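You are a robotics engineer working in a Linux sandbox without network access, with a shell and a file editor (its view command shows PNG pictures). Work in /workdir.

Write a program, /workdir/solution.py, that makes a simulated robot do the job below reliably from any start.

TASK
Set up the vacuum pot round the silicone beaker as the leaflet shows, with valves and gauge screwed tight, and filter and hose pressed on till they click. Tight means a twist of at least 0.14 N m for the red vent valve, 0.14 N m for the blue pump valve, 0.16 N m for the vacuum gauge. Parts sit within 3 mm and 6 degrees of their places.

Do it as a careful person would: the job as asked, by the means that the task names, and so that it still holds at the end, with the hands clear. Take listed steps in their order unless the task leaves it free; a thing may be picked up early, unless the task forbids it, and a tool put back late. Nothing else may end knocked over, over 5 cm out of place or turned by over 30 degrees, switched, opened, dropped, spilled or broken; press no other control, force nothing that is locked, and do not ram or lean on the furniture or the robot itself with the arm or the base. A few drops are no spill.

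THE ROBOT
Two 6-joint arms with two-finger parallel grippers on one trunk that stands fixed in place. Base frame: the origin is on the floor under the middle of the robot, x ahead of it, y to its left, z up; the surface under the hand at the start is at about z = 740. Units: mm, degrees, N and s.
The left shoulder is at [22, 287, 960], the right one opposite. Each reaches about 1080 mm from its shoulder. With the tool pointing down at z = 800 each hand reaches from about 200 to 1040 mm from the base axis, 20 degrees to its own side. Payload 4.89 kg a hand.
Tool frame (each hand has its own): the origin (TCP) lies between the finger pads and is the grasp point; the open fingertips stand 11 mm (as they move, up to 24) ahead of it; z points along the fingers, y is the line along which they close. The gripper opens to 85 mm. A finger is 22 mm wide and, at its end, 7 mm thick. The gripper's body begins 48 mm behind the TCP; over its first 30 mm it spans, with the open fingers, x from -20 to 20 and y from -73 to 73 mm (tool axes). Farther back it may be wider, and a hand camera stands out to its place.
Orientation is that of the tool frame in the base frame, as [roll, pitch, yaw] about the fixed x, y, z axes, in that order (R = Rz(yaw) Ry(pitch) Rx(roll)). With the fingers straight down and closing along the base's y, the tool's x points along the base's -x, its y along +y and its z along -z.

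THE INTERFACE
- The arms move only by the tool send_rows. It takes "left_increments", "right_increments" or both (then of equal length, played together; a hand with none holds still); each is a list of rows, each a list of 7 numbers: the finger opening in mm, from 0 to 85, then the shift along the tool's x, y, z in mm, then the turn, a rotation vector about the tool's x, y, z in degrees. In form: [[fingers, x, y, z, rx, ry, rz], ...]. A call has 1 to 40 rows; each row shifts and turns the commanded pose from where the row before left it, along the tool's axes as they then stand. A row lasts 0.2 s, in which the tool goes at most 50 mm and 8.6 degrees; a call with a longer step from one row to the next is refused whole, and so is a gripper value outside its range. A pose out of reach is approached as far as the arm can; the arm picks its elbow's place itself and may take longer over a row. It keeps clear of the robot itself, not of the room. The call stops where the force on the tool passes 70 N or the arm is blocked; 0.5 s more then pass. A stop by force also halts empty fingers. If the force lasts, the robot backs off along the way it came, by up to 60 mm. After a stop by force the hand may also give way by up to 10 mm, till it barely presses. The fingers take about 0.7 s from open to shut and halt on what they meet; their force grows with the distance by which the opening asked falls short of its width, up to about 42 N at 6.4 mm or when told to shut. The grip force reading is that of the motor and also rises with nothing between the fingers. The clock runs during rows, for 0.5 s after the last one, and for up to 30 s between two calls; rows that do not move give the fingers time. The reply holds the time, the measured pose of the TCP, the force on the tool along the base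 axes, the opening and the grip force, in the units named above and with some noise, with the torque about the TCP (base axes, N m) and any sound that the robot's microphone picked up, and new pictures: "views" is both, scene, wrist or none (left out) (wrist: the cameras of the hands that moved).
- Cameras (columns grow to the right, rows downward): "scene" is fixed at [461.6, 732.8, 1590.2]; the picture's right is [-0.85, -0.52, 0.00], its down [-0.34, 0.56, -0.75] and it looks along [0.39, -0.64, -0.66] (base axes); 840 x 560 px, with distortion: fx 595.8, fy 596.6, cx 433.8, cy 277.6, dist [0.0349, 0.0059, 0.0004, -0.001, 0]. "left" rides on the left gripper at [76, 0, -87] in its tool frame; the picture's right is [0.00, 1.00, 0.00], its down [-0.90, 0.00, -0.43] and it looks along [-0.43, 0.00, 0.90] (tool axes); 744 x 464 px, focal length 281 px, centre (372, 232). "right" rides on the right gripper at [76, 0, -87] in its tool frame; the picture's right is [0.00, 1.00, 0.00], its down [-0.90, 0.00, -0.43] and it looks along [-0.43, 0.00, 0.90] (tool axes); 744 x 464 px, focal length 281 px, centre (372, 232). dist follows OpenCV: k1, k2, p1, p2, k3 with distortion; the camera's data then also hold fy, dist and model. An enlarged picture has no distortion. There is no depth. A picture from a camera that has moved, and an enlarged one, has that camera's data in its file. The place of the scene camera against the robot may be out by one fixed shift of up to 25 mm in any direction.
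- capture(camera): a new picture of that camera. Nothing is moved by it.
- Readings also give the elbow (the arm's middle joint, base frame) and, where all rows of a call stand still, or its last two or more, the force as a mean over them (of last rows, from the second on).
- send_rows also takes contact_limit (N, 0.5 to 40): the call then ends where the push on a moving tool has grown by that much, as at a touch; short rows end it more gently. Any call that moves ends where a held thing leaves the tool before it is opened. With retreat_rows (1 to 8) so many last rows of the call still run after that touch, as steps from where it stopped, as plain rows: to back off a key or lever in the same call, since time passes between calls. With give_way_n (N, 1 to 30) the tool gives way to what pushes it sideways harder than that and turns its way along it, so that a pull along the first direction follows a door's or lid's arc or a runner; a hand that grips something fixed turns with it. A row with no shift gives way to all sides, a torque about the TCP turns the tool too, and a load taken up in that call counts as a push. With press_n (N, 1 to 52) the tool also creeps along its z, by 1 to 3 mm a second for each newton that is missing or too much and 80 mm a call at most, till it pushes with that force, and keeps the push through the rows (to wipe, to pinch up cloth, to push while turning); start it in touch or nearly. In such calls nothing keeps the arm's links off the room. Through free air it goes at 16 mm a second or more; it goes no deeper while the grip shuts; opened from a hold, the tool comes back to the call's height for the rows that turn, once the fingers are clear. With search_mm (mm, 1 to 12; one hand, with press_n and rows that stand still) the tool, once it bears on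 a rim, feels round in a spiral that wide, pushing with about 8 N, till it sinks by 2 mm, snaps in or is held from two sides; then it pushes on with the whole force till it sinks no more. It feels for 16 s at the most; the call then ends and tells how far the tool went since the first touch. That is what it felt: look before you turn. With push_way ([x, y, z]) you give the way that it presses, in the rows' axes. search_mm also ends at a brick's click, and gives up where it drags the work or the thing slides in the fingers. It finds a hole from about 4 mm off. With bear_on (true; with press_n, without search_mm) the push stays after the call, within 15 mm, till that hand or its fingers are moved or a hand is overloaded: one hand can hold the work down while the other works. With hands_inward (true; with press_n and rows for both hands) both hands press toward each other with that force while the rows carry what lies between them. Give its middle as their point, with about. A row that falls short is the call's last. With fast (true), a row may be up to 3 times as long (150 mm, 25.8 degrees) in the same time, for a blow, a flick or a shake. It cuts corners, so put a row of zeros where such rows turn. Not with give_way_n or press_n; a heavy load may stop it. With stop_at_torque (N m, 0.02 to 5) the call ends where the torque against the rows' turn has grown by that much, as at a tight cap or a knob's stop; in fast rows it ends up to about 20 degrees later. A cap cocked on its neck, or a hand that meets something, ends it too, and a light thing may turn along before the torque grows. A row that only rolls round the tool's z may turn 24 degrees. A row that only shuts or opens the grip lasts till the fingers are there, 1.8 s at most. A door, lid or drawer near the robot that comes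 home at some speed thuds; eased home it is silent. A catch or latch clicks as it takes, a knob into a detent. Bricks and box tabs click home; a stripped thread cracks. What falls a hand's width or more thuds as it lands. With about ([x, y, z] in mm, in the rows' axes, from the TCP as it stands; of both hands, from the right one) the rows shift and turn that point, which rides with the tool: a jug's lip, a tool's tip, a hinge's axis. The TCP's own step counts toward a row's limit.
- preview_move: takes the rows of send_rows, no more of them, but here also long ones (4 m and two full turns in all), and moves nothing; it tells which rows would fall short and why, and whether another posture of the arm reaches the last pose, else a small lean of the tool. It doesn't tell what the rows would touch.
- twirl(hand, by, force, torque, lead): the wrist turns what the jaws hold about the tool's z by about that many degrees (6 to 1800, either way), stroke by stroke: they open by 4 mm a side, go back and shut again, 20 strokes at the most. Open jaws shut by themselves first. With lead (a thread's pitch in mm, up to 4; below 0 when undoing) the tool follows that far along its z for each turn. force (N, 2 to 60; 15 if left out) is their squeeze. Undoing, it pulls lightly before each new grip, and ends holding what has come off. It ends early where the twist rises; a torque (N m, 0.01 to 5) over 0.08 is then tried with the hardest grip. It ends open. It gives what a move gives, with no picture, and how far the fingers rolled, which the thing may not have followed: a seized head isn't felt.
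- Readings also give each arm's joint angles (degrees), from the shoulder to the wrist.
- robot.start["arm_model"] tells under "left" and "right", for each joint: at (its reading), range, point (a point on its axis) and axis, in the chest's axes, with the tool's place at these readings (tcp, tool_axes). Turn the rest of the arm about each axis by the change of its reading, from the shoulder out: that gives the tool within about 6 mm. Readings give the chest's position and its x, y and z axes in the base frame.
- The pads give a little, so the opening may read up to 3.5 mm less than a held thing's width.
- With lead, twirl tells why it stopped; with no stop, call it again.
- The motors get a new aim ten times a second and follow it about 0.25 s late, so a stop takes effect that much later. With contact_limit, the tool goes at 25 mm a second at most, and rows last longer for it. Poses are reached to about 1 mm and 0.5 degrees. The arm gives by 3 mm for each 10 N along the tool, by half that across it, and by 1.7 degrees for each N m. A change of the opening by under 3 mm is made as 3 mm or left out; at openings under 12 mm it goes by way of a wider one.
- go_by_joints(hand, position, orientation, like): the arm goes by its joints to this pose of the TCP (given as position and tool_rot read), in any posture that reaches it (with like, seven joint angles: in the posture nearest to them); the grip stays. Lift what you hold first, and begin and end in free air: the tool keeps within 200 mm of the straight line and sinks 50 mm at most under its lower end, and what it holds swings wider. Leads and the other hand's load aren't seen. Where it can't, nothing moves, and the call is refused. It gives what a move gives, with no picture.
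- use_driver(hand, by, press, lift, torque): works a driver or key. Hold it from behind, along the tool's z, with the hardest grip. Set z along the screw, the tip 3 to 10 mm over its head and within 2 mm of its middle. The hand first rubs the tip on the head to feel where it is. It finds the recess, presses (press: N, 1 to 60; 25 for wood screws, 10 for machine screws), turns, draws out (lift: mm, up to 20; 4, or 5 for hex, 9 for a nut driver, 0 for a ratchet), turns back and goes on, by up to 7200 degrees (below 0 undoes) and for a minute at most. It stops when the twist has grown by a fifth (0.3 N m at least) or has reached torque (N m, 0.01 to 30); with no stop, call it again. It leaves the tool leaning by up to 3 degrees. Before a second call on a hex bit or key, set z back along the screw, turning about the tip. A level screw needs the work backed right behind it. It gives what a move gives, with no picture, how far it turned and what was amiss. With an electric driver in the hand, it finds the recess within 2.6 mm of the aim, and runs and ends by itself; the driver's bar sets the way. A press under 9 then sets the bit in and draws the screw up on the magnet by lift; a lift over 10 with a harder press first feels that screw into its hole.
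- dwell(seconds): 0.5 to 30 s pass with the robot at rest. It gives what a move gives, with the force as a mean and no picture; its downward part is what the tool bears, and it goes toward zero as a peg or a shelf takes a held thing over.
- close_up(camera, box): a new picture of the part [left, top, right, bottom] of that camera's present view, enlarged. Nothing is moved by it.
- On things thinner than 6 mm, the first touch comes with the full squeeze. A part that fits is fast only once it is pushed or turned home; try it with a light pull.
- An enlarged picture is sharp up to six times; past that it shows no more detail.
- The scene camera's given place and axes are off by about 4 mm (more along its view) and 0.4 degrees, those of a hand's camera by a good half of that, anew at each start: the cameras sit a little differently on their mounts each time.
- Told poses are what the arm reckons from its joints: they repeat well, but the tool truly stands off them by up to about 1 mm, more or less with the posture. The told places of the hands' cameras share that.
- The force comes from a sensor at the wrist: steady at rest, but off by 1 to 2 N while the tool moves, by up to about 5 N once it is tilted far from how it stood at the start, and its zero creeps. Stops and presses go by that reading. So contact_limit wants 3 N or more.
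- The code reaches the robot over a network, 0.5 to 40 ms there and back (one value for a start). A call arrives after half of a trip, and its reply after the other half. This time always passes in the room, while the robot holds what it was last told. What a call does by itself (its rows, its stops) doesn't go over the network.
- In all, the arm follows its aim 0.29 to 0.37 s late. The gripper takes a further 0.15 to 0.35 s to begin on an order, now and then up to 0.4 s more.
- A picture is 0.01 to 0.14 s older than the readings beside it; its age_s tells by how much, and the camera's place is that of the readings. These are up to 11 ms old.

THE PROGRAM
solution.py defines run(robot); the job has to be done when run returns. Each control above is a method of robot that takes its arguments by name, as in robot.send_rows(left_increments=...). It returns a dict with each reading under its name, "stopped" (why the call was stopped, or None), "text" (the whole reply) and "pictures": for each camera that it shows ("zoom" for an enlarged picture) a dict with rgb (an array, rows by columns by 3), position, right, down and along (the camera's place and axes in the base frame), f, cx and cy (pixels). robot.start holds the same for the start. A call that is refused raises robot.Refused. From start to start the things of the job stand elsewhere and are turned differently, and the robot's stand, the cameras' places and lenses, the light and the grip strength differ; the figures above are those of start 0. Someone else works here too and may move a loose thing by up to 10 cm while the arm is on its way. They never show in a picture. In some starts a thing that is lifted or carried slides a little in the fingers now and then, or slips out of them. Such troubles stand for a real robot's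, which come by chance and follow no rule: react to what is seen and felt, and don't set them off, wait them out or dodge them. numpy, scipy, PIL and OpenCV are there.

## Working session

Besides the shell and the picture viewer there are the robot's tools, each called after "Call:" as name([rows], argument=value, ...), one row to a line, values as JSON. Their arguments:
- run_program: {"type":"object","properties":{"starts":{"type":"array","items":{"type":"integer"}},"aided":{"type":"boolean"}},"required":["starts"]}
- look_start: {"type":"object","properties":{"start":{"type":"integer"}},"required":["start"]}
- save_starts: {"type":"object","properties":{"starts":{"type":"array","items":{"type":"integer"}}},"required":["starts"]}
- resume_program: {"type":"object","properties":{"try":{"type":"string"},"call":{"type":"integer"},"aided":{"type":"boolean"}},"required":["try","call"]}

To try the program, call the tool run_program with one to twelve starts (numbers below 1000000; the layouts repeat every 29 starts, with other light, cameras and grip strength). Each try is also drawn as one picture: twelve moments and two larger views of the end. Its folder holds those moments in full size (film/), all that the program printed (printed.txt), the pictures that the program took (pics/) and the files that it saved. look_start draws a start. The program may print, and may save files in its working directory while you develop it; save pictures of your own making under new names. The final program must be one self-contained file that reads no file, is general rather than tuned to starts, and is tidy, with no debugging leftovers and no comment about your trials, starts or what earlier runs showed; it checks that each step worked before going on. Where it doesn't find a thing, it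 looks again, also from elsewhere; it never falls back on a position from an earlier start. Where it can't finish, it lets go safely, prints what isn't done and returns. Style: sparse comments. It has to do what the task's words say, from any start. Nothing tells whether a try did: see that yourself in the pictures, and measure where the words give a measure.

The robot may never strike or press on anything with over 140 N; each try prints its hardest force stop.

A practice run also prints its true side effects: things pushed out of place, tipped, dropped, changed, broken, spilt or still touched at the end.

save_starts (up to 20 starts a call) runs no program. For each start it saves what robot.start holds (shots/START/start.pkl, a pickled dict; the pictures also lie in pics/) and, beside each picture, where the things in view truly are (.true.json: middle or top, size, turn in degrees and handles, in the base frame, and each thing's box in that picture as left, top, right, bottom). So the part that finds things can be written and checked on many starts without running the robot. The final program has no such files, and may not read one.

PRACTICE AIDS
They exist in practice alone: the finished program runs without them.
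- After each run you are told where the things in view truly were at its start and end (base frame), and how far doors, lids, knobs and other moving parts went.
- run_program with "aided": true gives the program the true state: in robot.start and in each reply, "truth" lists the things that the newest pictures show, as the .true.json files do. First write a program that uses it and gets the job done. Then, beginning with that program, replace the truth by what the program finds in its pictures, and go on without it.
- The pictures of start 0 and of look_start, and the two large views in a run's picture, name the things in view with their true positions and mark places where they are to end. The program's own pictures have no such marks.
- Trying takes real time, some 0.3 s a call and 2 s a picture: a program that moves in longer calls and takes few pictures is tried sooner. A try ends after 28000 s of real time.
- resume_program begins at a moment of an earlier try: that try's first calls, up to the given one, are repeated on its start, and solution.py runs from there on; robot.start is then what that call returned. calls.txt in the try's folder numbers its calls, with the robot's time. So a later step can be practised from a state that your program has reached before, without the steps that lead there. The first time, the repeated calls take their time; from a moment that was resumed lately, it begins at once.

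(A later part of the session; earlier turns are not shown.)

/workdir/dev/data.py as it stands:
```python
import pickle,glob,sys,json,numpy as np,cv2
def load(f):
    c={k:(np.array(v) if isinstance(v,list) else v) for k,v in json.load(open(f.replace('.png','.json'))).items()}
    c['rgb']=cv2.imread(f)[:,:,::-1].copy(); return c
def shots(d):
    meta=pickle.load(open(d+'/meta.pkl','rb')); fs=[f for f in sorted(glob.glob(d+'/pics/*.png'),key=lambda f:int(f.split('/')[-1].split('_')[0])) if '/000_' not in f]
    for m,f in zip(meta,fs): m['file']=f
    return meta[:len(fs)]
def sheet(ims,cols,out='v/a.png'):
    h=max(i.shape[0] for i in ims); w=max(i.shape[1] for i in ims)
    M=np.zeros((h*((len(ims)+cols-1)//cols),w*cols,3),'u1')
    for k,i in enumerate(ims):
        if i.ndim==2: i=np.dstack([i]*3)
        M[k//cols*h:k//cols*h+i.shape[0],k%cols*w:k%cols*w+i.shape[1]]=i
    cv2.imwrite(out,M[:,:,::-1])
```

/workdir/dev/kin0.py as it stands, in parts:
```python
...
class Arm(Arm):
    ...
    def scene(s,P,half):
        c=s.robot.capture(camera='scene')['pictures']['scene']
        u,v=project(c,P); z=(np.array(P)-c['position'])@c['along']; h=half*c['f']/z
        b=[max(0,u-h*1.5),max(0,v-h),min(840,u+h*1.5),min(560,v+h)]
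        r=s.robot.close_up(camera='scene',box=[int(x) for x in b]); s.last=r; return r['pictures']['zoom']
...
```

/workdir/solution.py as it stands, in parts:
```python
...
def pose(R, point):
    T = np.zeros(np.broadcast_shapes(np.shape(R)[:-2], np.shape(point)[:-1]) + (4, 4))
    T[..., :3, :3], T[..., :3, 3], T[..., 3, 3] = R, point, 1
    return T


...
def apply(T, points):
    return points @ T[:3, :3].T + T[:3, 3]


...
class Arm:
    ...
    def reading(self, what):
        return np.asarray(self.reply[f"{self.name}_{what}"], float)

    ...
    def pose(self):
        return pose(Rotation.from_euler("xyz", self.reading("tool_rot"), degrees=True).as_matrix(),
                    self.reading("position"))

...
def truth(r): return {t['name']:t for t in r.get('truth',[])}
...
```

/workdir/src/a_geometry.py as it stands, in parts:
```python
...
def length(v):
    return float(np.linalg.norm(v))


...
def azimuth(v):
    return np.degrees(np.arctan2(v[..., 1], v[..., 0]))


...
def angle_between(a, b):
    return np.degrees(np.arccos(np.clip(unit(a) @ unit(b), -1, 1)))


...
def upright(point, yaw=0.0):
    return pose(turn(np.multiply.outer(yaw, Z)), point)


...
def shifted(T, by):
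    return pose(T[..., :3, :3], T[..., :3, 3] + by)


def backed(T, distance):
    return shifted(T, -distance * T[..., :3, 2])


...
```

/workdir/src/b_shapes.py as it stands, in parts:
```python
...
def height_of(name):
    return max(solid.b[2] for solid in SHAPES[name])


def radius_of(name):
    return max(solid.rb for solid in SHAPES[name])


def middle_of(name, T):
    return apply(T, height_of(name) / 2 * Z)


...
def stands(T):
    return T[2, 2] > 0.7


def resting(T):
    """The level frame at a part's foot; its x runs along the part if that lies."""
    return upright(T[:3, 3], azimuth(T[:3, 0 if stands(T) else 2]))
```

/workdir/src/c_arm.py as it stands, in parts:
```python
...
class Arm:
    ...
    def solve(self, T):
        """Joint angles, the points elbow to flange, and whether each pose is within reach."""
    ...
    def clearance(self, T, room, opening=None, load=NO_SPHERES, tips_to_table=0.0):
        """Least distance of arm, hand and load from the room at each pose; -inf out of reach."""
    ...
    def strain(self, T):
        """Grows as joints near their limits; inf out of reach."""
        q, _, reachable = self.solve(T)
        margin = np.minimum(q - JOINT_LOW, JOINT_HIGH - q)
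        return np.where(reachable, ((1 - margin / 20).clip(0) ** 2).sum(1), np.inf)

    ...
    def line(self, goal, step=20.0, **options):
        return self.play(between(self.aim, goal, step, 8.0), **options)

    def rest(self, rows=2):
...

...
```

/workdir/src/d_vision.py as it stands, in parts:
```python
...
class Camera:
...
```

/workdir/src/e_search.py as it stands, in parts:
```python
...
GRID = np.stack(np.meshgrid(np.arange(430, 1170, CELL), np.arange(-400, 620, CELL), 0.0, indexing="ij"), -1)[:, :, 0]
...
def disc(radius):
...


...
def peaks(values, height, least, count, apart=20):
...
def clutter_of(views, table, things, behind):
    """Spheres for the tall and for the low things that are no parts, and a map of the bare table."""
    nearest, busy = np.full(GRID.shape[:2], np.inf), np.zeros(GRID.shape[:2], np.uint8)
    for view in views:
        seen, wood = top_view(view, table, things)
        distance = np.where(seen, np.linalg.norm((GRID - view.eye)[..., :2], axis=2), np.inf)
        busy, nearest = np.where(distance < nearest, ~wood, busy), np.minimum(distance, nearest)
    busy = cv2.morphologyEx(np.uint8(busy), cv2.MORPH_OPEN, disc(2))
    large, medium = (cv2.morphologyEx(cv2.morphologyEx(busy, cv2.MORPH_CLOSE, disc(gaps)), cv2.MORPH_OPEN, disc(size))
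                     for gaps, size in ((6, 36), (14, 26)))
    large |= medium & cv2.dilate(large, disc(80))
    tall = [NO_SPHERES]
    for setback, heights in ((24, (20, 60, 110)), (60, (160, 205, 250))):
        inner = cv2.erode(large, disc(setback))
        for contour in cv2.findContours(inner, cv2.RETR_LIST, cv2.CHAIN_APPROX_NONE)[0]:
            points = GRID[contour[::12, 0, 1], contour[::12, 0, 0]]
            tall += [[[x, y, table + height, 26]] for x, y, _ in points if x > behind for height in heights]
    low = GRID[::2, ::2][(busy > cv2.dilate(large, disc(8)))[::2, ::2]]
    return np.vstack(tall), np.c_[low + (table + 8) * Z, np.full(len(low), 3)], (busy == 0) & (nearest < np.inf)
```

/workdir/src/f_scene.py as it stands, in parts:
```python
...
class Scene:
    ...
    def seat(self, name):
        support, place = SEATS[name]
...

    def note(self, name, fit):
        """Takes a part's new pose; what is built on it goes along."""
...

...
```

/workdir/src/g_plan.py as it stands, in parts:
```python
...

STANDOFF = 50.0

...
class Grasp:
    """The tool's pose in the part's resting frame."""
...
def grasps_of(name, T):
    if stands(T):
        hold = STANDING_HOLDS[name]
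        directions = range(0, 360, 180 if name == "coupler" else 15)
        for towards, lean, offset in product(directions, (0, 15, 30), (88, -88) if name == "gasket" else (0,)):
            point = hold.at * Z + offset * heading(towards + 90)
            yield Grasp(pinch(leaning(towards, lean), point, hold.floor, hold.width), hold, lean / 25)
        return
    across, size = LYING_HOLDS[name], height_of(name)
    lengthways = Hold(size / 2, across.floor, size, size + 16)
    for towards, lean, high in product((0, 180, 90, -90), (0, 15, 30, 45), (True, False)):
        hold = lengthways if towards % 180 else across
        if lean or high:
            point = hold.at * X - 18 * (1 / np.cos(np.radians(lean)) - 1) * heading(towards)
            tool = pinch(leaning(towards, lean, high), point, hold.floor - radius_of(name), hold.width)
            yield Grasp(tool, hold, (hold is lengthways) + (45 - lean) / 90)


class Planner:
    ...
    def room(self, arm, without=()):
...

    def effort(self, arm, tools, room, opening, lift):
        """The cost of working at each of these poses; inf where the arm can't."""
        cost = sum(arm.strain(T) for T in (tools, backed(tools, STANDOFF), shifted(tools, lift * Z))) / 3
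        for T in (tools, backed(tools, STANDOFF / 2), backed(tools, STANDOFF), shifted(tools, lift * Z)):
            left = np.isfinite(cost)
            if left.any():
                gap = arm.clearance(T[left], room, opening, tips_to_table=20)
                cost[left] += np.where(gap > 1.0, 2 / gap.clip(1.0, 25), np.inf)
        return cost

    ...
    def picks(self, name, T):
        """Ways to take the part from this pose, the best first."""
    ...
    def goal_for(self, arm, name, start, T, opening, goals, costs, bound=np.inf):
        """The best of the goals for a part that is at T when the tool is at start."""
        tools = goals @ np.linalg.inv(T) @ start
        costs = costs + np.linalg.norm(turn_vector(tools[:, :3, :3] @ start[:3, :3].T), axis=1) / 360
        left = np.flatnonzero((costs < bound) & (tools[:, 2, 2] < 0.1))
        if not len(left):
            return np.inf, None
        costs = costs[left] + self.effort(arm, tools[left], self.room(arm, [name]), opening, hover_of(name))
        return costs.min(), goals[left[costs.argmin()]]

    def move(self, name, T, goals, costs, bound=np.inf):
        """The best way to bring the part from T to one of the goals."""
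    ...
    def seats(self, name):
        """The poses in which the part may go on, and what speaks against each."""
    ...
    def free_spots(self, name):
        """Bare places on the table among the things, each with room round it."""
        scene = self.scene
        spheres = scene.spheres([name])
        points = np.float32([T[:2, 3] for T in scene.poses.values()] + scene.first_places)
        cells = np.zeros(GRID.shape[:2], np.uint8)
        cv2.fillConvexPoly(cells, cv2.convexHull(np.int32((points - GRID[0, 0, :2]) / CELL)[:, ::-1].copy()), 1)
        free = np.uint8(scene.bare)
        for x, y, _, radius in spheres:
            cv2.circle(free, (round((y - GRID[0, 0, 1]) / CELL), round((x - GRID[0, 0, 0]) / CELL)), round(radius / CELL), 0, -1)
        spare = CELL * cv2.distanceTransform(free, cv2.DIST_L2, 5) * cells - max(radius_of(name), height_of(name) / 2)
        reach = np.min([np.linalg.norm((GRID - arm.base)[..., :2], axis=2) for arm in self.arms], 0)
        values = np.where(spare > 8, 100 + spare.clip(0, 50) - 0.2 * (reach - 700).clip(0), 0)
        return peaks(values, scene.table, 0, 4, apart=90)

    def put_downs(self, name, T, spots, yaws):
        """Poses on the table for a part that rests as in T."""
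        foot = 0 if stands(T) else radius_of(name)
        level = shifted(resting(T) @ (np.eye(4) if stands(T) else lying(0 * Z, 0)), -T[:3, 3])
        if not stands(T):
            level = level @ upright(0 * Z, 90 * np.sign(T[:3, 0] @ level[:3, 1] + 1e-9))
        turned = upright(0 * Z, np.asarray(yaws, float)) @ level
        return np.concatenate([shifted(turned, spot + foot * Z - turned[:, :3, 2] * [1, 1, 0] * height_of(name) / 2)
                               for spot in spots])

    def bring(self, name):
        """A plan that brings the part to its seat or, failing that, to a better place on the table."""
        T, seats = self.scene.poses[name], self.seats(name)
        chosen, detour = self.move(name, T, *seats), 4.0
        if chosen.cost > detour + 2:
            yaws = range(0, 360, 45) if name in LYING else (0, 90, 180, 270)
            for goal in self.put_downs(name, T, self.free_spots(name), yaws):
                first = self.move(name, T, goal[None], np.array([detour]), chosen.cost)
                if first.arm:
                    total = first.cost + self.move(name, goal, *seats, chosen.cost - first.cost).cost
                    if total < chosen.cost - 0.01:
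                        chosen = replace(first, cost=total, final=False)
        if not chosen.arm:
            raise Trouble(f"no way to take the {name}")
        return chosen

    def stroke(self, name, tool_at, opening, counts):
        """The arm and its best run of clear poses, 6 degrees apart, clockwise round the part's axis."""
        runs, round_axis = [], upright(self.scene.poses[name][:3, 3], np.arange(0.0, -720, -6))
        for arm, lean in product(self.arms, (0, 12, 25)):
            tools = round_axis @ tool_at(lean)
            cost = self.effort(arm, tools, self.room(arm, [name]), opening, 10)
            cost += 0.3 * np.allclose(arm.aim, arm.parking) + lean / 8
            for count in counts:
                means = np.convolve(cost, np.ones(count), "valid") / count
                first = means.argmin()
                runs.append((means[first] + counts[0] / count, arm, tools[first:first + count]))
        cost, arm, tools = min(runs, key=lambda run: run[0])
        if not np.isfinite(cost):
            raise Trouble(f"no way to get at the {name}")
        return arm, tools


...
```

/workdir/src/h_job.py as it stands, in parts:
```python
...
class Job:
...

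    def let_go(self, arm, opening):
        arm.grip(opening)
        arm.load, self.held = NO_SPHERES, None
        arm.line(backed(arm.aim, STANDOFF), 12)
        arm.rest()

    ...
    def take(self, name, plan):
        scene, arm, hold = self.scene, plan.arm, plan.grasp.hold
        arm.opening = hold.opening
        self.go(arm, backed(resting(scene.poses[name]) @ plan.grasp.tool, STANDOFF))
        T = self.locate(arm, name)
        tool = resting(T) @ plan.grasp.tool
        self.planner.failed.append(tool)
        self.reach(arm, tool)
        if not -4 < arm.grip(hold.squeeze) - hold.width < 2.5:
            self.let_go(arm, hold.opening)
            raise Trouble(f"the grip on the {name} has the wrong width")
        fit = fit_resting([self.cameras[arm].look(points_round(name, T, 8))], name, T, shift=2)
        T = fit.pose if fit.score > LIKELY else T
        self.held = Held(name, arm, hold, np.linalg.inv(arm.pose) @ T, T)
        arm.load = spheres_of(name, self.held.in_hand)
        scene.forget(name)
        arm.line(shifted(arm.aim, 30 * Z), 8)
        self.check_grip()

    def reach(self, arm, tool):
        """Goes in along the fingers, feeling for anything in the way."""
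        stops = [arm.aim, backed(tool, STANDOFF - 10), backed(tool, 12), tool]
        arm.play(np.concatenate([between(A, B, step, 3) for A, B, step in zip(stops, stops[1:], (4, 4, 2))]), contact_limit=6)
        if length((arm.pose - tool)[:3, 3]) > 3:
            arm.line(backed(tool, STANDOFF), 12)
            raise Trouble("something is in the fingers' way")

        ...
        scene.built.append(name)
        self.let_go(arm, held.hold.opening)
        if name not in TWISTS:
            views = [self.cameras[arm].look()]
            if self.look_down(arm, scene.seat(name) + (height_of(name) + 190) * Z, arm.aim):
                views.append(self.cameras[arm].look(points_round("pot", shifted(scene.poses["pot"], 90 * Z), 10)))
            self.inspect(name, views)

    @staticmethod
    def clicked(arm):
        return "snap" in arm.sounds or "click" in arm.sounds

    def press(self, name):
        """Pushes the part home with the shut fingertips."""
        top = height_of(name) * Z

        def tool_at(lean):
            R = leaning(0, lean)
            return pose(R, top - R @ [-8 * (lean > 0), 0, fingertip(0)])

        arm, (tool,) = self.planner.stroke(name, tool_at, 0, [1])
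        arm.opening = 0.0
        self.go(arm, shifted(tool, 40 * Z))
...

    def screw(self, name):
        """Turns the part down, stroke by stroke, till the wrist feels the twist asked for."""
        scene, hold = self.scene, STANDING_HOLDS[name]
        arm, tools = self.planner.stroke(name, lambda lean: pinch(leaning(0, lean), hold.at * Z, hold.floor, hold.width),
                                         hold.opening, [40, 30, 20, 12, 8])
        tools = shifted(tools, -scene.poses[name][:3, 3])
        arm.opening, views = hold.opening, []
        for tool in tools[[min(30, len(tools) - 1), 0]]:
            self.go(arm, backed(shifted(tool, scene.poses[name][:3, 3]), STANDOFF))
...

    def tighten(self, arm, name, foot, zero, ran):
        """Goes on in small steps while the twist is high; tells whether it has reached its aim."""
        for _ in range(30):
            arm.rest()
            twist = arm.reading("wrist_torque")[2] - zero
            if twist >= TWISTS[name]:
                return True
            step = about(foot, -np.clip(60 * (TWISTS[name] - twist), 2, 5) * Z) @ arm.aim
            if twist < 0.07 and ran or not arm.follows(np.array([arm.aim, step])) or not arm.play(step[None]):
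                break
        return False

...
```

```bash
cd /workdir && cat > dev/t_why.py <<'E'
from lib import *
class R: start=pickle.load(open('shots/0/start.pkl','rb'))
for d,name in zip(sys.argv[1::2],sys.argv[2::2]):
    S=Scene(); S.__dict__.update(pickle.load(open(f'v/scene{d}.pkl','rb'))); S.first_places=[T[:2,3] for T in S.poses.values()]
    arms=[Arm(R,'left'),Arm(R,'right')]; P=Planner(S,arms); T=S.poses[name]; arm=arms[1]
    for n in SEATS:
        if n==name: break
        S.note(n,Fit(upright(S.seat(n),-90),.5))
    print('==',d,name,T[:3,3],azimuth(T[:3,2]),length((T[:3,3]-arm.base)[:2]),'spots',P.free_spots(name))
    for g in grasps_of(name,T):
        t=(resting(T)@g.tool)[None]; L=(t,backed(t,50),shifted(t,70*Z))
        c=[arm.clearance(x,P.room(arm,[name]),g.hold.opening,tips_to_table=20)[0] for x in L]
        if np.isfinite(c).any(): print('  w%.0f lean %.0f tw %.0f %s'%(g.hold.width,angle_between(t[0,:3,2],-Z),azimuth(-t[0,:3,2]),'hi' if t[0,2,0]>=0 else 'lo'),np.array(c),arm.solve(t)[0][0].round())
E
python dev/t_why.py 58 'red valve' 58 filter 61 'blue valve' 63 filter
```

```text
== 58 red valve [ 923.93 -120.68  890.25] -52.14279632796742 914.2477857938595 spots [array([664.  , 216.  , 877.16]), array([754.  , 222.  , 877.16]), array([ 666.  , -160.  ,  877.16]), array([632.  ,  14.  , 877.16])]
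  w27 lean 15 tw 128 hi [23.62  -inf  -inf] [  13.   71.   15.   92.  104. -116.]
  w27 lean 15 tw 128 lo [3.46 -inf -inf] [ 13.  71.  15.  92. 104.  64.]
  w27 lean 30 tw 128 hi [11.93 11.3  47.86] [  17.   66.   29.  107.  118. -114.]
  w27 lean 30 tw 128 lo [ -7.46 -13.3    8.29] [ 17.  66.  29. 107. 118.  66.]
  w27 lean 45 tw 128 hi [-22.45 -13.3   21.86] [  20.   66.   36.  120.  132. -115.]
  w27 lean 45 tw 128 lo [-22.45  -9.13 -13.3 ] [ 20.  66.  36. 120. 132.  65.]
  w54 lean 15 tw -142 hi [25.92 56.83 61.78] [  7.  60.  39. 112.  82. 150.]
  w54 lean 15 tw -142 lo [25.92 56.83 61.78] [  7.  60.  39. 112.  82. -30.]
  w54 lean 30 tw -142 hi [25.53 46.49 60.55] [  5.  53.  58. 137.  74. 151.]
  w54 lean 30 tw -142 lo [25.53 46.49 60.55] [  5.  53.  58. 137.  74. -29.]
  w54 lean 45 tw -142 hi [18.01 30.82 59.34] [  3.  53.  69. 161.  66. 154.]
  w54 lean 45 tw -142 lo [16.52 30.82 56.78] [  3.  53.  69. 161.  66. -26.]
== 58 filter [ 724.89 -251.92  886.63] 105.38685705123345 685.7326301586129 spots [array([662.  , 208.  , 877.16]), array([ 666.  , -160.  ,  877.16]), array([750.  , 230.  , 877.16]), array([632.  ,  14.  , 877.16])]
  w19 lean 0 tw -180 hi [-1.67 40.32 58.95] [   4.   31.   85.  117.   90. -101.]
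  w19 lean 15 tw 105 hi [-0.13 43.61 61.58] [ 10.  32.  85. 119. 105. -96.]
  w19 lean 15 tw 105 lo [-0.13 43.61 61.58] [ 10.  32.  85. 119. 105.  84.]
  w19 lean 30 tw 105 hi [-0.13 44.67 61.1 ] [ 15.  35.  85. 120. 120. -91.]
  w19 lean 30 tw 105 lo [-0.13 43.01 61.1 ] [ 15.  35.  85. 120. 120.  89.]
  w19 lean 45 tw 105 hi [-0.13 31.53 60.32] [ 19.  39.  84. 118. 135. -85.]
  w19 lean 45 tw 105 lo [-0.13 31.53 45.82] [ 19.  39.  84. 118. 135.  95.]
  w19 lean 0 tw -180 hi [-1.67 40.32 58.95] [  4.  31.  85. 117.  90.  79.]
  w19 lean 15 tw -75 hi [-0.4  39.8  58.99] [ -2.  32.  84. 112.  76.  73.]
  w19 lean 15 tw -75 lo [-0.4  39.8  58.99] [  -2.   32.   84.  112.   76. -107.]
  w19 lean 30 tw -75 hi [-0.13 38.72 59.12] [ -7.  34.  83. 104.  62.  65.]
  w19 lean 30 tw -75 lo [-0.13 38.72 59.12] [  -7.   34.   83.  104.   62. -115.]
  w19 lean 45 tw -75 hi [-0.64 36.23 59.57] [-10.  37.  80.  94.  50.  56.]
  w19 lean 45 tw -75 lo [-0.64 36.23 59.57] [ -10.   37.   80.   94.   50. -124.]
  w36 lean 0 tw -180 hi [22.94 48.56 65.44] [  4.  32.  85. 117.  90. 169.]
  w36 lean 15 tw -165 hi [22.67 58.25 70.2 ] [  3.  26.  99. 140.  87. 168.]
  w36 lean 15 tw -165 lo [22.67 58.25 70.2 ] [  3.  26.  99. 140.  87. -12.]
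  w36 lean 30 tw -165 hi [23.54 64.43 74.16] [  2.  25. 111. 165.  83. 168.]
  w36 lean 30 tw -165 lo [23.54 64.43 74.16] [  2.  25. 111. 165.  83. -12.]
  w36 lean 45 tw -165 hi [24.63 59.98 72.14] [  0.  28. 119. 191.  79. 169.]
  w36 lean 45 tw -165 lo [19.27 54.62 72.14] [  0.  28. 119. 191.  79. -11.]
  w36 lean 0 tw -180 hi [22.94 48.56 65.44] [  4.  32.  85. 117.  90. -11.]
  w36 lean 15 tw 15 hi [22.89 41.07 66.  ] [  5.  40.  68.  93.  93. -10.]
  w36 lean 15 tw 15 lo [22.89 41.07 66.  ] [  5.  40.  68.  93.  93. 170.]
  w36 lean 30 tw 15 hi [22.21 32.83 66.89] [ 6. 51. 48. 70. 95. -8.]
  w36 lean 45 tw 15 hi [17.46  -inf  -inf] [ 7. 68. 18. 41. 96. -6.]
== 61 blue valve [1006.82  -51.46  890.69] -51.20365533829173 1015.9590310285189 spots [array([682.  , 154.  , 877.52]), array([802.  , 166.  , 877.52]), array([ 732.  , -144.  ,  877.52]), array([ 644.  , -102.  ,  877.52])]
  w54 lean 30 tw -141 hi [ -inf 65.04  -inf] [  9.  78.   9. 114.  76. 153.]
  w54 lean 30 tw -141 lo [ -inf 65.04  -inf] [  9.  78.   9. 114.  76. -27.]
  w54 lean 45 tw -141 hi [24.98 60.34 62.78] [  7.  69.  37. 146.  68. 156.]
  w54 lean 45 tw -141 lo [ 7.91 34.77 62.78] [  7.  69.  37. 146.  68. -24.]
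== 63 filter [ 934.1  -201.73  885.91] 69.65138153812343 900.8646834733038 spots [array([ 686.  , -154.  ,  876.52]), array([786.  , 128.  , 876.52]), array([828.  , 210.  , 876.52]), array([760.  , 270.  , 876.52])]
  w19 lean 15 tw -110 hi [23.65 38.78 47.93] [  2.  61.  35. 101.  76. 113.]
  w19 lean 15 tw -110 lo [23.65 38.78 47.93] [  2.  61.  35. 101.  76. -67.]
  w19 lean 30 tw -110 hi [23.57 47.5  51.07] [ -2.  56.  49. 115.  62. 111.]
  w19 lean 30 tw -110 lo [23.57 47.5  51.07] [ -2.  56.  49. 115.  62. -69.]
  w19 lean 45 tw -110 hi [23.45 58.8  52.02] [ -5.  55.  58. 128.  47. 111.]
  w19 lean 45 tw -110 lo [20.02 55.37 52.02] [ -5.  55.  58. 128.  47. -69.]
  w36 lean 15 tw 160 hi [25.15 73.45 63.82] [   9.   59.   41.  113.   97. -152.]
  w36 lean 15 tw 160 lo [25.15 73.45 82.52] [  9.  59.  41. 113.  97.  28.]
  w36 lean 30 tw 160 hi [24.92 68.22 83.1 ] [  11.   54.   57.  137.  105. -152.]
  w36 lean 30 tw 160 lo [24.92 68.22 83.1 ] [ 11.  54.  57. 137. 105.  28.]
  w36 lean 45 tw 160 hi [18.9  24.09 52.05] [  13.   54.   66.  160.  113. -155.]
  w36 lean 45 tw 160 lo [18.9  24.09 52.05] [ 13.  54.  66. 160. 113.  25.]
```

```bash
cd /workdir && python - <<'E'
s=open('src/g_plan.py').read()
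a=s.index("        foot = 0 if stands(T)"); b=s.index("    def bring(self")
s=s[:a]+'''        turned = upright((0 if stands(T) else radius_of(name)) * Z, np.asarray(yaws, float)) @ shifted(T, -T[:3, 3])
        return np.concatenate([shifted(turned, spot - turned[:, :3, 2] * [1, 1, 0] * height_of(name) / 2) for spot in spots])

'''+s[b:]
s=s.replace('''    def effort(self, arm, tools, room, opening, lift):
        """The cost of working at each of these poses; inf where the arm can't."""
        cost = sum(arm.strain(T) for T in (tools, backed(tools, STANDOFF), shifted(tools, lift * Z))) / 3
        for T in (tools, backed(tools, STANDOFF / 2), backed(tools, STANDOFF), shifted(tools, lift * Z)):
''','''    def effort(self, arm, tools, room, opening, lift, standoff=STANDOFF):
        """The cost of working at each of these poses; inf where the arm can't."""
        needed = tools, backed(tools, standoff / 2), backed(tools, standoff), shifted(tools, lift * Z)
        cost = sum(map(arm.strain, needed)) / 4
        for T in needed:
''')
s=s.replace("opening, 10)\n","opening, 10, SHORT_STANDOFF)\n")
s=s.replace("STANDOFF = 50.0","STANDOFF, SHORT_STANDOFF = 50.0, 30.0")
s=s.replace('''            yield Grasp(tool, hold, (hold is lengthways) + (45 - lean) / 90)
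''','''            cost = (hold is lengthways) + (45 - lean) / 90
            yield Grasp(tool, hold, cost)
            yield Grasp(tool, replace(hold, opening=hold.width + 7), cost + 1.5)
''')
open('src/g_plan.py','w').write(s)
s=open('src/h_job.py').read()
s=s.replace("    def let_go(self, arm, opening):","    def let_go(self, arm, opening, standoff=STANDOFF):").replace("arm.line(backed(arm.aim, STANDOFF), 12)\n        arm.rest()","arm.line(backed(arm.aim, standoff), 12)\n        arm.rest()")
a=s.index("    def screw(self"); b=s.index("    def tighten")
t=s[a:b].replace("STANDOFF","SHORT_STANDOFF").replace("self.let_go(arm, hold.opening)","self.let_go(arm, hold.opening, SHORT_STANDOFF)")
s=s[:a]+t+s[b:]
s=s.replace('''        stops = [arm.aim, backed(tool, STANDOFF - 10), backed(tool, 12), tool]
''','''        start = arm.aim
        stops = [start, backed(tool, length((start - tool)[:3, 3]) - 8), backed(tool, 12), tool]
''').replace("            arm.line(backed(tool, STANDOFF), 12)\n            raise","            arm.line(stops[1], 12)\n            raise")
open('src/h_job.py','w').write(s)
E
export OMP_NUM_THREADS=1 OPENBLAS_NUM_THREADS=1; (python dev/t_plan.py 58 60 61 62 63 > v/o1 2>&1 & python dev/t_plan.py 64 65 66 67 69 > v/o2 2>&1; wait); cat v/o1 v/o2 | grep -v "^  beaker.*lean 0\|^  gasket.*lean 0\|^  lid.*lean 0"
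```

```text
== 58
  red valve  SHUNT right 6.2 w27 pick lean 30 tw 128 hi place lean 30 tw 128 hi yaw 131 | routes 34 20 t 22 0 
  red valve   right 1.0 w27 pick lean 45 tw -52 hi place lean 44 tw 165 lo yaw 165 | routes 12 22 t 1 0 screw left 40 0
  blue valve  left 1.1 w27 pick lean 45 tw 116 hi place lean 45 tw -165 lo yaw -165 | routes 16 28 t 2 0 screw right 40 0
  gauge       right 1.2 w47 pick lean 15 tw -120 hi place lean 15 tw -120 hi yaw 0 | routes 13 15 t 1 0 screw left 40 0
  filter     SHUNT right 6.9 w36 pick lean 45 tw -165 lo place lean 45 tw -165 lo yaw -75 | routes 19 25 t 37 0 
  filter      left 1.2 w19 pick lean 45 tw 105 hi place lean 45 tw 165 lo yaw 165 | routes 10 31 t 1 0 
  coupler     right 1.3 w19 pick lean 45 tw -104 hi place lean 45 tw -93 lo yaw -2 | routes 11 41 t 1 0 
== 60
  red valve   right 1.2 w27 pick lean 30 tw 93 lo place lean 60 tw -105 hi yaw -105 | routes 11 21 t 1 0 screw left 40 0
  blue valve SHUNT right 6.8 w54 pick lean 45 tw -171 lo place lean 45 tw -171 lo yaw -70 | routes 18 19 t 11 0 
  blue valve  right 1.1 w27 pick lean 45 tw -81 hi place lean 46 tw -180 lo yaw 180 | routes 12 26 t 1 0 screw right 40 0
  gauge       left 1.3 w47 pick lean 15 tw -150 hi place lean 15 tw -150 hi yaw 0 | routes 33 13 t 1 1 screw left 40 0
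  filter      right 1.1 w19 pick lean 45 tw -108 hi place lean 45 tw 165 lo yaw 165 | routes 13 27 t 2 0 
  coupler     right 1.3 w19 pick lean 45 tw 135 hi place lean 45 tw -92 lo yaw -1 | routes 31 22 t 0 0 
== 61
  red valve   right 1.0 w27 pick lean 45 tw -13 hi place lean 45 tw -165 lo yaw -165 | routes 13 21 t 1 0 screw left 40 0
blue valve no way to take the blue valve
screw left 40 0
  gauge       right 0.7 w47 pick lean 0 tw -0 hi place lean 0 tw -0 hi yaw 0 | routes 15 12 t 5 0 screw left 40 0
  filter      right 1.2 w19 pick lean 45 tw 156 lo place lean 45 tw -75 hi yaw -75 | routes 15 25 t 1 0 
  coupler    SHUNT right 8.1 w19 pick lean 45 tw -154 lo place lean 45 tw -109 lo yaw -19 | routes 20 18 t 17 0 
  coupler     right 2.7 w19 pick lean 0 tw 71 hi place lean 90 tw -166 lo yaw -74 | routes 23 23 t 1 0 
== 62
  red valve   right 1.2 w27 pick lean 30 tw -21 hi place lean 60 tw 180 lo yaw 180 | routes 14 23 t 1 0 screw left 40 0
  blue valve SHUNT right 6.4 w27 pick lean 45 tw -80 hi place lean 45 tw -80 hi yaw -77 | routes 15 17 t 32 0 
  blue valve  right 1.4 w27 pick lean 15 tw 100 hi place lean 75 tw -135 lo yaw -135 | routes 27 23 t 1 0 screw left 40 0
  gauge       right 1.3 w47 pick lean 15 tw -135 hi place lean 15 tw -120 hi yaw 15 | routes 15 18 t 1 0 screw left 40 0
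  filter      right 1.2 w19 pick lean 45 tw -93 hi place lean 45 tw 165 lo yaw 165 | routes 11 25 t 1 0 
  coupler     right 1.3 w19 pick lean 45 tw -103 hi place lean 45 tw -98 lo yaw -6 | routes 12 40 t 1 0 
== 63
  red valve   left 1.4 w27 pick lean 30 tw -48 hi place lean 60 tw 135 lo yaw 135 | routes 22 21 t 1 0 screw left 40 0
  blue valve  right 1.1 w27 pick lean 45 tw 28 hi place lean 45 tw -150 lo yaw -150 | routes 18 20 t 1 0 screw left 40 0
  gauge       right 1.6 w47 pick lean 15 tw -135 hi place lean 15 tw -120 hi yaw 15 | routes 17 18 t 0 0 screw left 40 0
  filter     SHUNT right 6.2 w19 pick lean 45 tw -110 hi place lean 45 tw -110 hi yaw -123 | routes 14 19 t 9 0 
  filter      left 1.6 w19 pick lean 15 tw 70 hi place lean 75 tw 165 lo yaw 165 | routes 19 30 t 1 1 
  coupler     right 1.4 w19 pick lean 45 tw -81 hi place lean 45 tw -89 lo yaw -1 | routes 17 60 t 1 2 
== 64
  red valve   left 1.7 w27 pick lean 15 tw 32 lo place lean 75 tw 60 hi yaw 60 | routes 33 48 t 1 1 screw left 40 0
  blue valve  left 1.2 w27 pick lean 30 tw -127 hi place lean 60 tw 120 lo yaw 120 | routes 30 24 t 2 0 screw right 40 0
  gauge       left 0.6 w47 pick lean 0 tw -0 hi place lean 0 tw -0 hi yaw 0 | routes 18 13 t 9 0 screw right 40 0
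  filter      right 2.8 w19 pick lean 0 tw 170 hi place lean 91 tw -105 lo yaw -105 | routes 35 68 t 1 1 
  coupler     right 1.4 w19 pick lean 45 tw -102 hi place lean 46 tw -179 lo yaw -92 | routes 16 30 t 0 0 
== 65
  red valve   right 1.0 w27 pick lean 45 tw -38 hi place lean 45 tw -165 lo yaw -165 | routes 10 23 t 1 0 screw left 40 0
  blue valve  right 1.1 w27 pick lean 45 tw -98 hi place lean 45 tw 180 lo yaw 180 | routes 11 28 t 1 0 screw left 40 0
  gauge       right 1.4 w47 pick lean 15 tw -150 hi place lean 15 tw -120 hi yaw 30 | routes 16 20 t 1 0 screw left 40 0
  filter      left 3.2 w19 pick lean 15 tw -143 hi place lean 74 tw 60 lo yaw 60 | routes 32 23 t 0 0 
  coupler     right 1.4 w19 pick lean 30 tw 126 hi place lean 60 tw -155 lo yaw -69 | routes 30 28 t 0 0 
== 66
  beaker      left 1.4 w55 pick lean 15 tw 120 hi place lean 15 tw 120 hi yaw 0 | routes 16 11 t 3 0 
  lid         left 1.3 w31 pick lean 15 tw 94 hi place lean 15 tw 107 hi yaw -88 | routes 9 15 t 0 1 
  red valve   left 1.1 w27 pick lean 45 tw 81 hi place lean 45 tw -180 lo yaw 180 | routes 11 26 t 1 0 screw left 40 0
  blue valve SHUNT right 5.9 w27 pick lean 45 tw -138 hi place lean 45 tw -138 hi yaw -136 | routes 14 20 t 15 0 
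  blue valve  right 1.3 w27 pick lean 15 tw 42 hi place lean 74 tw -150 lo yaw -150 | routes 20 21 t 1 0 screw right 12 12
  gauge       left 1.4 w47 pick lean 15 tw -165 hi place lean 15 tw -165 hi yaw 0 | routes 35 10 t 1 0 screw left 12 12
  filter      right 1.1 w19 pick lean 45 tw -88 hi place lean 45 tw 165 lo yaw 165 | routes 11 25 t 1 0 
  coupler     right 3.6 w19 pick lean 0 tw 117 hi place lean 90 tw -133 lo yaw -43 | routes 29 24 t 1 0 
== 67
  beaker      right 1.4 w55 pick lean 15 tw 150 hi place lean 15 tw 150 hi yaw 0 | routes 32 13 t 3 0 
  red valve   right 1.5 w27 pick lean 15 tw 29 hi place lean 75 tw -180 lo yaw 180 | routes 20 21 t 1 0 screw left 40 0
  blue valve SHUNT right 6.3 w27 pick lean 45 tw -99 lo place lean 45 tw -144 lo yaw -147 | routes 26 18 t 45 0 
  blue valve  right 1.2 w27 pick lean 30 tw 36 hi place lean 60 tw -150 lo yaw -150 | routes 19 20 t 1 0 screw right 40 0
  gauge       right 1.2 w47 pick lean 15 tw -120 hi place lean 15 tw -120 hi yaw 0 | routes 13 13 t 2 1 screw left 40 0
  filter      right 2.7 w19 pick lean 0 tw 101 hi place lean 90 tw -180 lo yaw 180 | routes 27 34 t 0 0 
  coupler     right 1.8 w19 pick lean 30 tw -29 hi place lean 60 tw -84 lo yaw -1 | routes 13 31 t 1 0 
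== 69
  red valve   right 1.4 w27 pick lean 15 tw 10 hi place lean 75 tw -165 lo yaw -165 | routes 18 23 t 0 0 screw left 40 0
  blue valve  right 1.0 w27 pick lean 45 tw 2 hi place lean 45 tw -165 lo yaw -165 | routes 15 21 t 1 0 screw left 40 0
  gauge       right 1.3 w47 pick lean 15 tw -135 hi place lean 15 tw -120 hi yaw 15 | routes 17 20 t 1 0 screw left 40 0
  filter      left 1.6 w19 pick lean 45 tw 93 hi place lean 45 tw 165 lo yaw 165 | routes 16 31 t 1 0 
  coupler     right 3.7 w19 pick lean 0 tw 39 hi place lean 90 tw -131 lo yaw -41 | routes 20 21 t 0 0 
```

```bash
cd /workdir && python - <<'E'
s=open('src/g_plan.py').read()
s=s.replace('''        left = np.flatnonzero((costs < bound) & (tools[:, 2, 2] < 0.1))
''','''        camera_height = tools[:, 2, :3] @ CAMERA_PLACE
        left = np.flatnonzero((costs < bound) & (tools[:, 2, 2] < 0.1) & (camera_height > -5))
''')
a=s.index("        if chosen.cost > detour + 2:"); b=s.index("        if not chosen.arm:")
s=s[:a]+'''        for spot in self.free_spots(name) if chosen.cost > detour + 2 else ():
            for goal in self.put_downs(name, T, spot):
                first = self.move(name, T, goal[None], np.array([detour]), chosen.cost)
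                if first.arm:
                    total = first.cost + self.move(name, goal, *seats, chosen.cost - first.cost).cost
                    if total < chosen.cost - 0.01:
                        chosen = replace(first, cost=total, final=False)
            if chosen.cost < detour + 4:
                break
'''+s[b:]
a=s.index("    def put_downs"); b=s.index("    def bring(self")
s=s[:a]+'''    @staticmethod
    def put_downs(name, T, spot):
        """Poses at a spot on the table for a part that rests as in T."""
        turned = upright((0 if stands(T) else radius_of(name)) * Z, np.arange(0.0, 360, 45)) @ shifted(T, -T[:3, 3])
        return shifted(turned, spot - turned[:, :3, 2] * [1, 1, 0] * height_of(name) / 2)

'''+s[b:]
open('src/g_plan.py','w').write(s)
E
cat > dev/t_why2.py <<'E'
from lib import *
class R: start=pickle.load(open('shots/0/start.pkl','rb'))
d,name='61','blue valve'
S=Scene(); S.__dict__.update(pickle.load(open(f'v/scene{d}.pkl','rb'))); S.first_places=[T[:2,3] for T in S.poses.values()]
arms=[Arm(R,'left'),Arm(R,'right')]; P=Planner(S,arms); T=S.poses[name]; arm=arms[1]
for n in SEATS:
    if n==name: break
    S.note(n,Fit(upright(S.seat(n),-164),.5))
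print([p.cost for p in P.picks(name,T)])
for spot in P.free_spots(name):
    for goal in P.put_downs(name,T,spot): print(spot,round(azimuth(goal[:3,2])),P.move(name,T,goal[None],np.array([0.])).cost,P.move(name,goal,*P.seats(name)).cost)
    break
for g in grasps_of(name,T):
    t=(resting(T)@g.tool)[None]; L=(t,backed(t,25),backed(t,50),shifted(t,70*Z))
    c=[arm.clearance(x,P.room(arm,[name]),g.hold.opening,tips_to_table=20)[0] for x in L]
    if np.isfinite(c).any(): print(np.array(c),[arm.strain(x) for x in L])
E
python dev/t_why2.py
```

```text
[np.float64(1.3907012831853671), np.float64(1.530491722163753), np.float64(3.006589820629486), np.float64(3.1405803704631627)]
[682.   154.   877.52] -51 inf inf
[682.   154.   877.52] -6 inf inf
[682.   154.   877.52] 39 inf 1.0414515210793494
[682.   154.   877.52] 84 inf 1.0606076472305923
[682.   154.   877.52] 129 inf 1.1330757022366051
[682.   154.   877.52] 174 inf 1.0588958176629975
[682.   154.   877.52] -141 2.435746010919396 inf
[682.   154.   877.52] -96 1.918112953544355 inf
[ -inf 47.25 65.04  -inf] [array([inf]), array([0.45]), array([0.14]), array([inf])]
[ -inf 45.19 66.84  -inf] [array([inf]), array([0.45]), array([0.14]), array([inf])]
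[ -inf 47.25 65.04  -inf] [array([inf]), array([0.44]), array([0.14]), array([inf])]
[ -inf 45.19 66.84  -inf] [array([inf]), array([0.44]), array([0.14]), array([inf])]
[24.98 42.66 60.34 62.78] [array([0.07]), array([0.06]), array([0.05]), array([0.07])]
[23.29 40.97 58.65 66.59] [array([0.07]), array([0.06]), array([0.05]), array([0.07])]
[ 7.91 18.16 34.77 62.78] [array([0.]), array([0.]), array([0.]), array([0.])]
[ 7.91 18.16 34.77 66.59] [array([0.]), array([0.]), array([0.]), array([0.])]
```

```bash
cd /workdir && sed -i '/^    break$/d; /^for g in grasps_of/,$d' dev/t_why2.py && sed -i 's/for goal in P.put_downs(name,T,spot): print.*/print(spot,[(round(azimuth(goal[:3,2])),round(float(P.move(name,T,goal[None],np.array([0.])).cost),1),round(float(P.move(name,goal,*P.seats(name)).cost),1)) for goal in P.put_downs(name,T,spot)])/' dev/t_why2.py && python dev/t_why2.py; python dev/t_plan.py 61
```

```text
[np.float64(1.3907012831853671), np.float64(1.530491722163753), np.float64(3.006589820629486), np.float64(3.1405803704631627)]
[682.   154.   877.52] [(-51, inf, inf), (-6, inf, inf), (39, inf, 1.0), (84, inf, 1.1), (129, inf, 1.1), (174, inf, 1.1), (-141, 2.4, inf), (-96, 1.9, inf)]
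[802.   166.   877.52] [(-51, inf, inf), (-6, inf, inf), (39, inf, 1.5), (84, inf, 1.1), (129, inf, 1.1), (174, inf, inf), (-141, inf, inf), (-96, inf, inf)]
[ 732.   -144.    877.52] [(-51, inf, 1.3), (-6, 2.2, inf), (39, 2.5, inf), (84, inf, inf), (129, inf, inf), (174, inf, inf), (-141, inf, 2.0), (-96, inf, 1.4)]
[ 644.   -102.    877.52] [(-51, 1.8, 3.3), (-6, 1.9, inf), (39, inf, inf), (84, inf, inf), (129, inf, inf), (174, inf, inf), (-141, inf, 1.1), (-96, inf, 1.1)]
== 61
  beaker      right 0.7 w55 pick lean 0 tw 120 hi place lean 0 tw 120 hi yaw 0 | routes 28 10 t 4 0 
  gasket      left 0.9 w18 pick lean 0 tw -135 hi place lean 0 tw -135 hi yaw 0 | routes 31 17 t 2 1 
  lid         left 1.1 w31 pick lean 0 tw 1 hi place lean 0 tw -164 hi yaw -164 | routes 15 32 t 0 1 
  red valve   right 1.0 w27 pick lean 45 tw -13 hi place lean 45 tw -165 lo yaw -165 | routes 13 21 t 0 0 screw left 40 0
blue valve no way to take the blue valve
screw left 40 0
  gauge       right 0.7 w47 pick lean 0 tw -0 hi place lean 0 tw -0 hi yaw 0 | routes 15 12 t 4 0 screw left 40 0
  filter      right 1.2 w19 pick lean 45 tw 156 lo place lean 45 tw -75 hi yaw -75 | routes 15 25 t 0 0 
  coupler    SHUNT right 10.2 w35 pick lean 30 tw 116 hi place lean 30 tw 161 hi yaw -19 | routes 31 28 t 13 1 
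  coupler     left 1.1 w19 pick lean 45 tw 71 hi place lean 45 tw -166 lo yaw -74 | routes 12 23 t 0 0 
```

```bash
cd /workdir && python - <<'E'
s=open('src/g_plan.py').read()
s=s.replace("total = first.cost + self.move(name, goal, *seats, chosen.cost - first.cost).cost","total = first.cost + self.move(name, goal, *seats, min(3 * detour, chosen.cost - first.cost)).cost")
s=s.replace("cv2.DIST_L2, 5) * cells -","cv2.DIST_L2, 5) * cv2.erode(cells, disc(24)) -")
s=s.replace("return peaks(values, scene.table, 0, 4, apart=90)","return peaks(values, scene.table, 0, 8, apart=80)")
s=s.replace("100 + spare.clip(0, 50) - 0.2 * (reach - 700).clip(0), 0)","200 + spare.clip(0, 50) - 0.2 * (reach - 700).clip(0) - 0.1 * away, 0)")
s=s.replace("        values = np.where(spare > 8","        away = np.linalg.norm((GRID - scene.poses[name][:3, 3])[..., :2], axis=2)\n        values = np.where(spare > 8")
open('src/g_plan.py','w').write(s)
s=open('src/e_search.py').read()
s=s.replace("(busy == 0) & (nearest < np.inf)","busy == 0")
open('src/e_search.py','w').write(s)
E
cat > dev/trace.py <<'E'


# ---- development trace
import time as _time, traceback as _tb, pickle as _pk
np.set_printoptions(precision=1, suppress=True, linewidth=220)
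_NAMES={'pot':'vacuum pot','beaker':'silicone beaker','gasket':'rubber gasket','lid':'acrylic lid','red valve':'red vent valve','blue valve':'blue pump valve','gauge':'vacuum gauge','filter':'air filter','coupler':'blue hose coupler'}
class _R:
    def __init__(s,r): s.r=r; s.start=r.start; s.Refused=r.Refused; s.n=0; s.t=0; s.truth={}; s.f=open('trace.txt','w')
    def log(s,*a): print('[%d %.0f]'%(s.n,s.t),*a,file=s.f,flush=True)
    def __getattr__(s,k):
        def call(**kw):
            r=getattr(s.r,k)(**kw); s.n+=1; s.t=r.get('clock',s.t)
            for t in r.get('truth',None) or []: s.truth[t['name']]=t
            x=[l[:170] for l in r['text'].split('\n') if k=='send_rows' and not l.startswith(('left_','right_','clock','chest')) and 'joints allow' not in l]
            if x:
                a='left' if 'left_increments' in kw else 'right'; s.log('    >',a,x,'F',np.array(r[a+'_wrist_force']),'w',r[a+'_gripper_width'])
            return r
        return call
def _d(name,T):
    t=_rob.truth.get(_NAMES[name]); m=middle_of(name,T)
    return '%s %s yaw %.0f tilt %.1f'%(name,np.r_[m[:2],T[2,3]],azimuth(T[:3,0 if stands(T) else 2]),angle_between(T[:3,2],Z))+(' TRUE %s %s y%s t%s'%(t['centre'][:2],t['foot_top_z'][0],t['yaw'],t['tilt']) if t else '')
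def _wrap(cls,name,after=None,before=None):
    f=getattr(cls,name)
    def g(self,*a,**k):
        b=before(self,*a,**k) if before else None
        try: r=f(self,*a,**k)
        except Trouble as e: _rob.log('  !!',name,e); raise
        if after: after(self,r,b,*a,**k)
        return r
    setattr(cls,name,g)
_last=[None]; _views=[]
_fs=fit_solids
def fit_solids(*a,**k):
    r=_fs(*a,**k); _last.append(r.score); return r
def _sc(n): return ' '.join('%.2f'%x for x in _last[n:])
def _n(self,*a,**k): return len(_last)
def _tool(t): return 'lean %.0f tw %.0f %s'%(angle_between(t[:3,2],-Z),azimuth(-t[:3,2]) if t[2,2]>-.999 else azimuth(-t[:3,0]),'hi' if t[2,0]>=-1e-6 else 'lo')
def _plan(self,p,b,name):
    T=self.scene.poses[name]; a=resting(T)@p.grasp.tool
    _rob.log('PLAN',name,'' if p.final else 'SHUNT %s'%p.goal[:3,3],p.arm.name,'%.1f'%p.cost,'w',p.grasp.hold.width,p.grasp.hold.opening,'pick',_tool(a),'place',_tool(p.goal@np.linalg.inv(T)@a),'yaw %.0f'%azimuth(p.goal[:3,0]))
_wrap(Planner,'bring',_plan)
_wrap(Planner,'stroke',lambda s,r,b,name,*a:_rob.log('STROKE',name,r[0].name,len(r[1]),_tool(r[1][0])))
def _survey(s,r,b):
    _rob.log('table %.1f'%s.scene.table,[ (c.calibrated,apply(c.mount_error,CAMERA_PLACE)-CAMERA_PLACE) for c in s.cameras.values()])
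    for n,T in s.scene.poses.items(): _rob.log('  %.2f'%s.scene.scores[n],_d(n,T))
    _pk.dump(s.scene.__dict__,open('scene.pkl','wb'))
_wrap(Job,'survey',_survey)
_wrap(Job,'locate',lambda s,r,b,arm,name:_rob.log('  locate',_sc(b[0]),'by',(r-b[1])[:3,3],_d(name,r)),lambda s,arm,name:(len(_last),s.scene.poses[name]))
_wrap(Job,'take',lambda s,r,b,name,plan:_rob.log('  took %.2f'%_last[-1],'w',s.held.arm.width,_d(name,s.held.origin),'F',s.held.arm.reading('wrist_force')))
_wrap(Job,'see_held',lambda s,r,b,v:_rob.log('  held',_sc(b[0]),'by',(s.held.pose-b[1])[:3,3],'tool',(s.held.in_hand-b[2])[:3,3],'%.1f'%angle_between(s.held.pose[:3,2],b[1][:3,2]),_d(s.held.name,s.held.pose)),lambda s,v:(len(_last),s.held.pose,s.held.in_hand))
_wrap(Job,'see_support',lambda s,r,b,name,v:_rob.log('  support',r,_sc(b[0]),'by',s.scene.seat(name)-b[1],'seat',s.scene.seat(name),_d(SEATS[name][0],s.scene.poses[SEATS[name][0]])),lambda s,name,v:(len(_last),s.scene.seat(name)))
def _low(s,r,b,T,*a):
    h=s.held; _rob.log('  lower',h.pose[:3,3]-(s.scene.seat(h.name) if SEATS[h.name][0] in s.scene.poses else 0),'F',h.arm.reading('wrist_force')-b)
_wrap(Job,'lower',_low,lambda s,*a:s.held.arm.reading('wrist_force'))
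_wrap(Job,'inspect',lambda s,r,b,name,v:_rob.log('  inspect',_sc(b),'off',s.scene.poses[name][:3,3]-s.scene.seat(name),_d(name,s.scene.poses[name])),_n)
_wrap(Job,'tighten',lambda s,r,b,arm,name,foot,zero,ran:_rob.log('  stroke',ran,r,'zero %.2f twist %.2f'%(zero,arm.reading('wrist_torque')[2]-zero),'F',arm.reading('wrist_force'),'w',arm.width,'z %.1f'%(foot[2]-s.scene.seat(name)[2])))
for _k in ('seek','seek_stack','put_down','press','find_stack'): _wrap(Job,_k,lambda s,r,b,*a,_k=_k:_rob.log('  ok',_k,r))
_wrap(Job,'mount',lambda s,r,b,name:_rob.log('DONE',name,'cpu %.0f'%_time.process_time()))
_wrap(Job,'put_on'); _wrap(Job,'screw')
_lk=Camera.look
def _look(self,points=None):
    v=_lk(self,points); _views.append(dict(call=_rob.n,tool=v.tool,opening=v.opening,err=self.mount_error,tint=self.tint)); _pk.dump(_views,open('views.pkl','wb')); return v
Camera.look=_look
_run=run
def run(robot):
    global _rob
    _rob=_R(robot)
    try: _run(_rob)
    except Exception: _rob.log(_tb.format_exc()); raise
    _rob.log('END cpu %.0f'%_time.process_time())
E
cat > mk.sh <<'E'
#!/bin/sh
cd /workdir; cat src/[a-h]_*.py > solution.py; [ "$1" = clean ] || cat dev/trace.py $2 >> solution.py; python -m py_compile solution.py && wc -l solution.py
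E
chmod +x mk.sh; ./mk.sh; python -m pyflakes solution.py 2>&1 | head
```

```text
1678 solution.py
python3.13: No module named pyflakes
```

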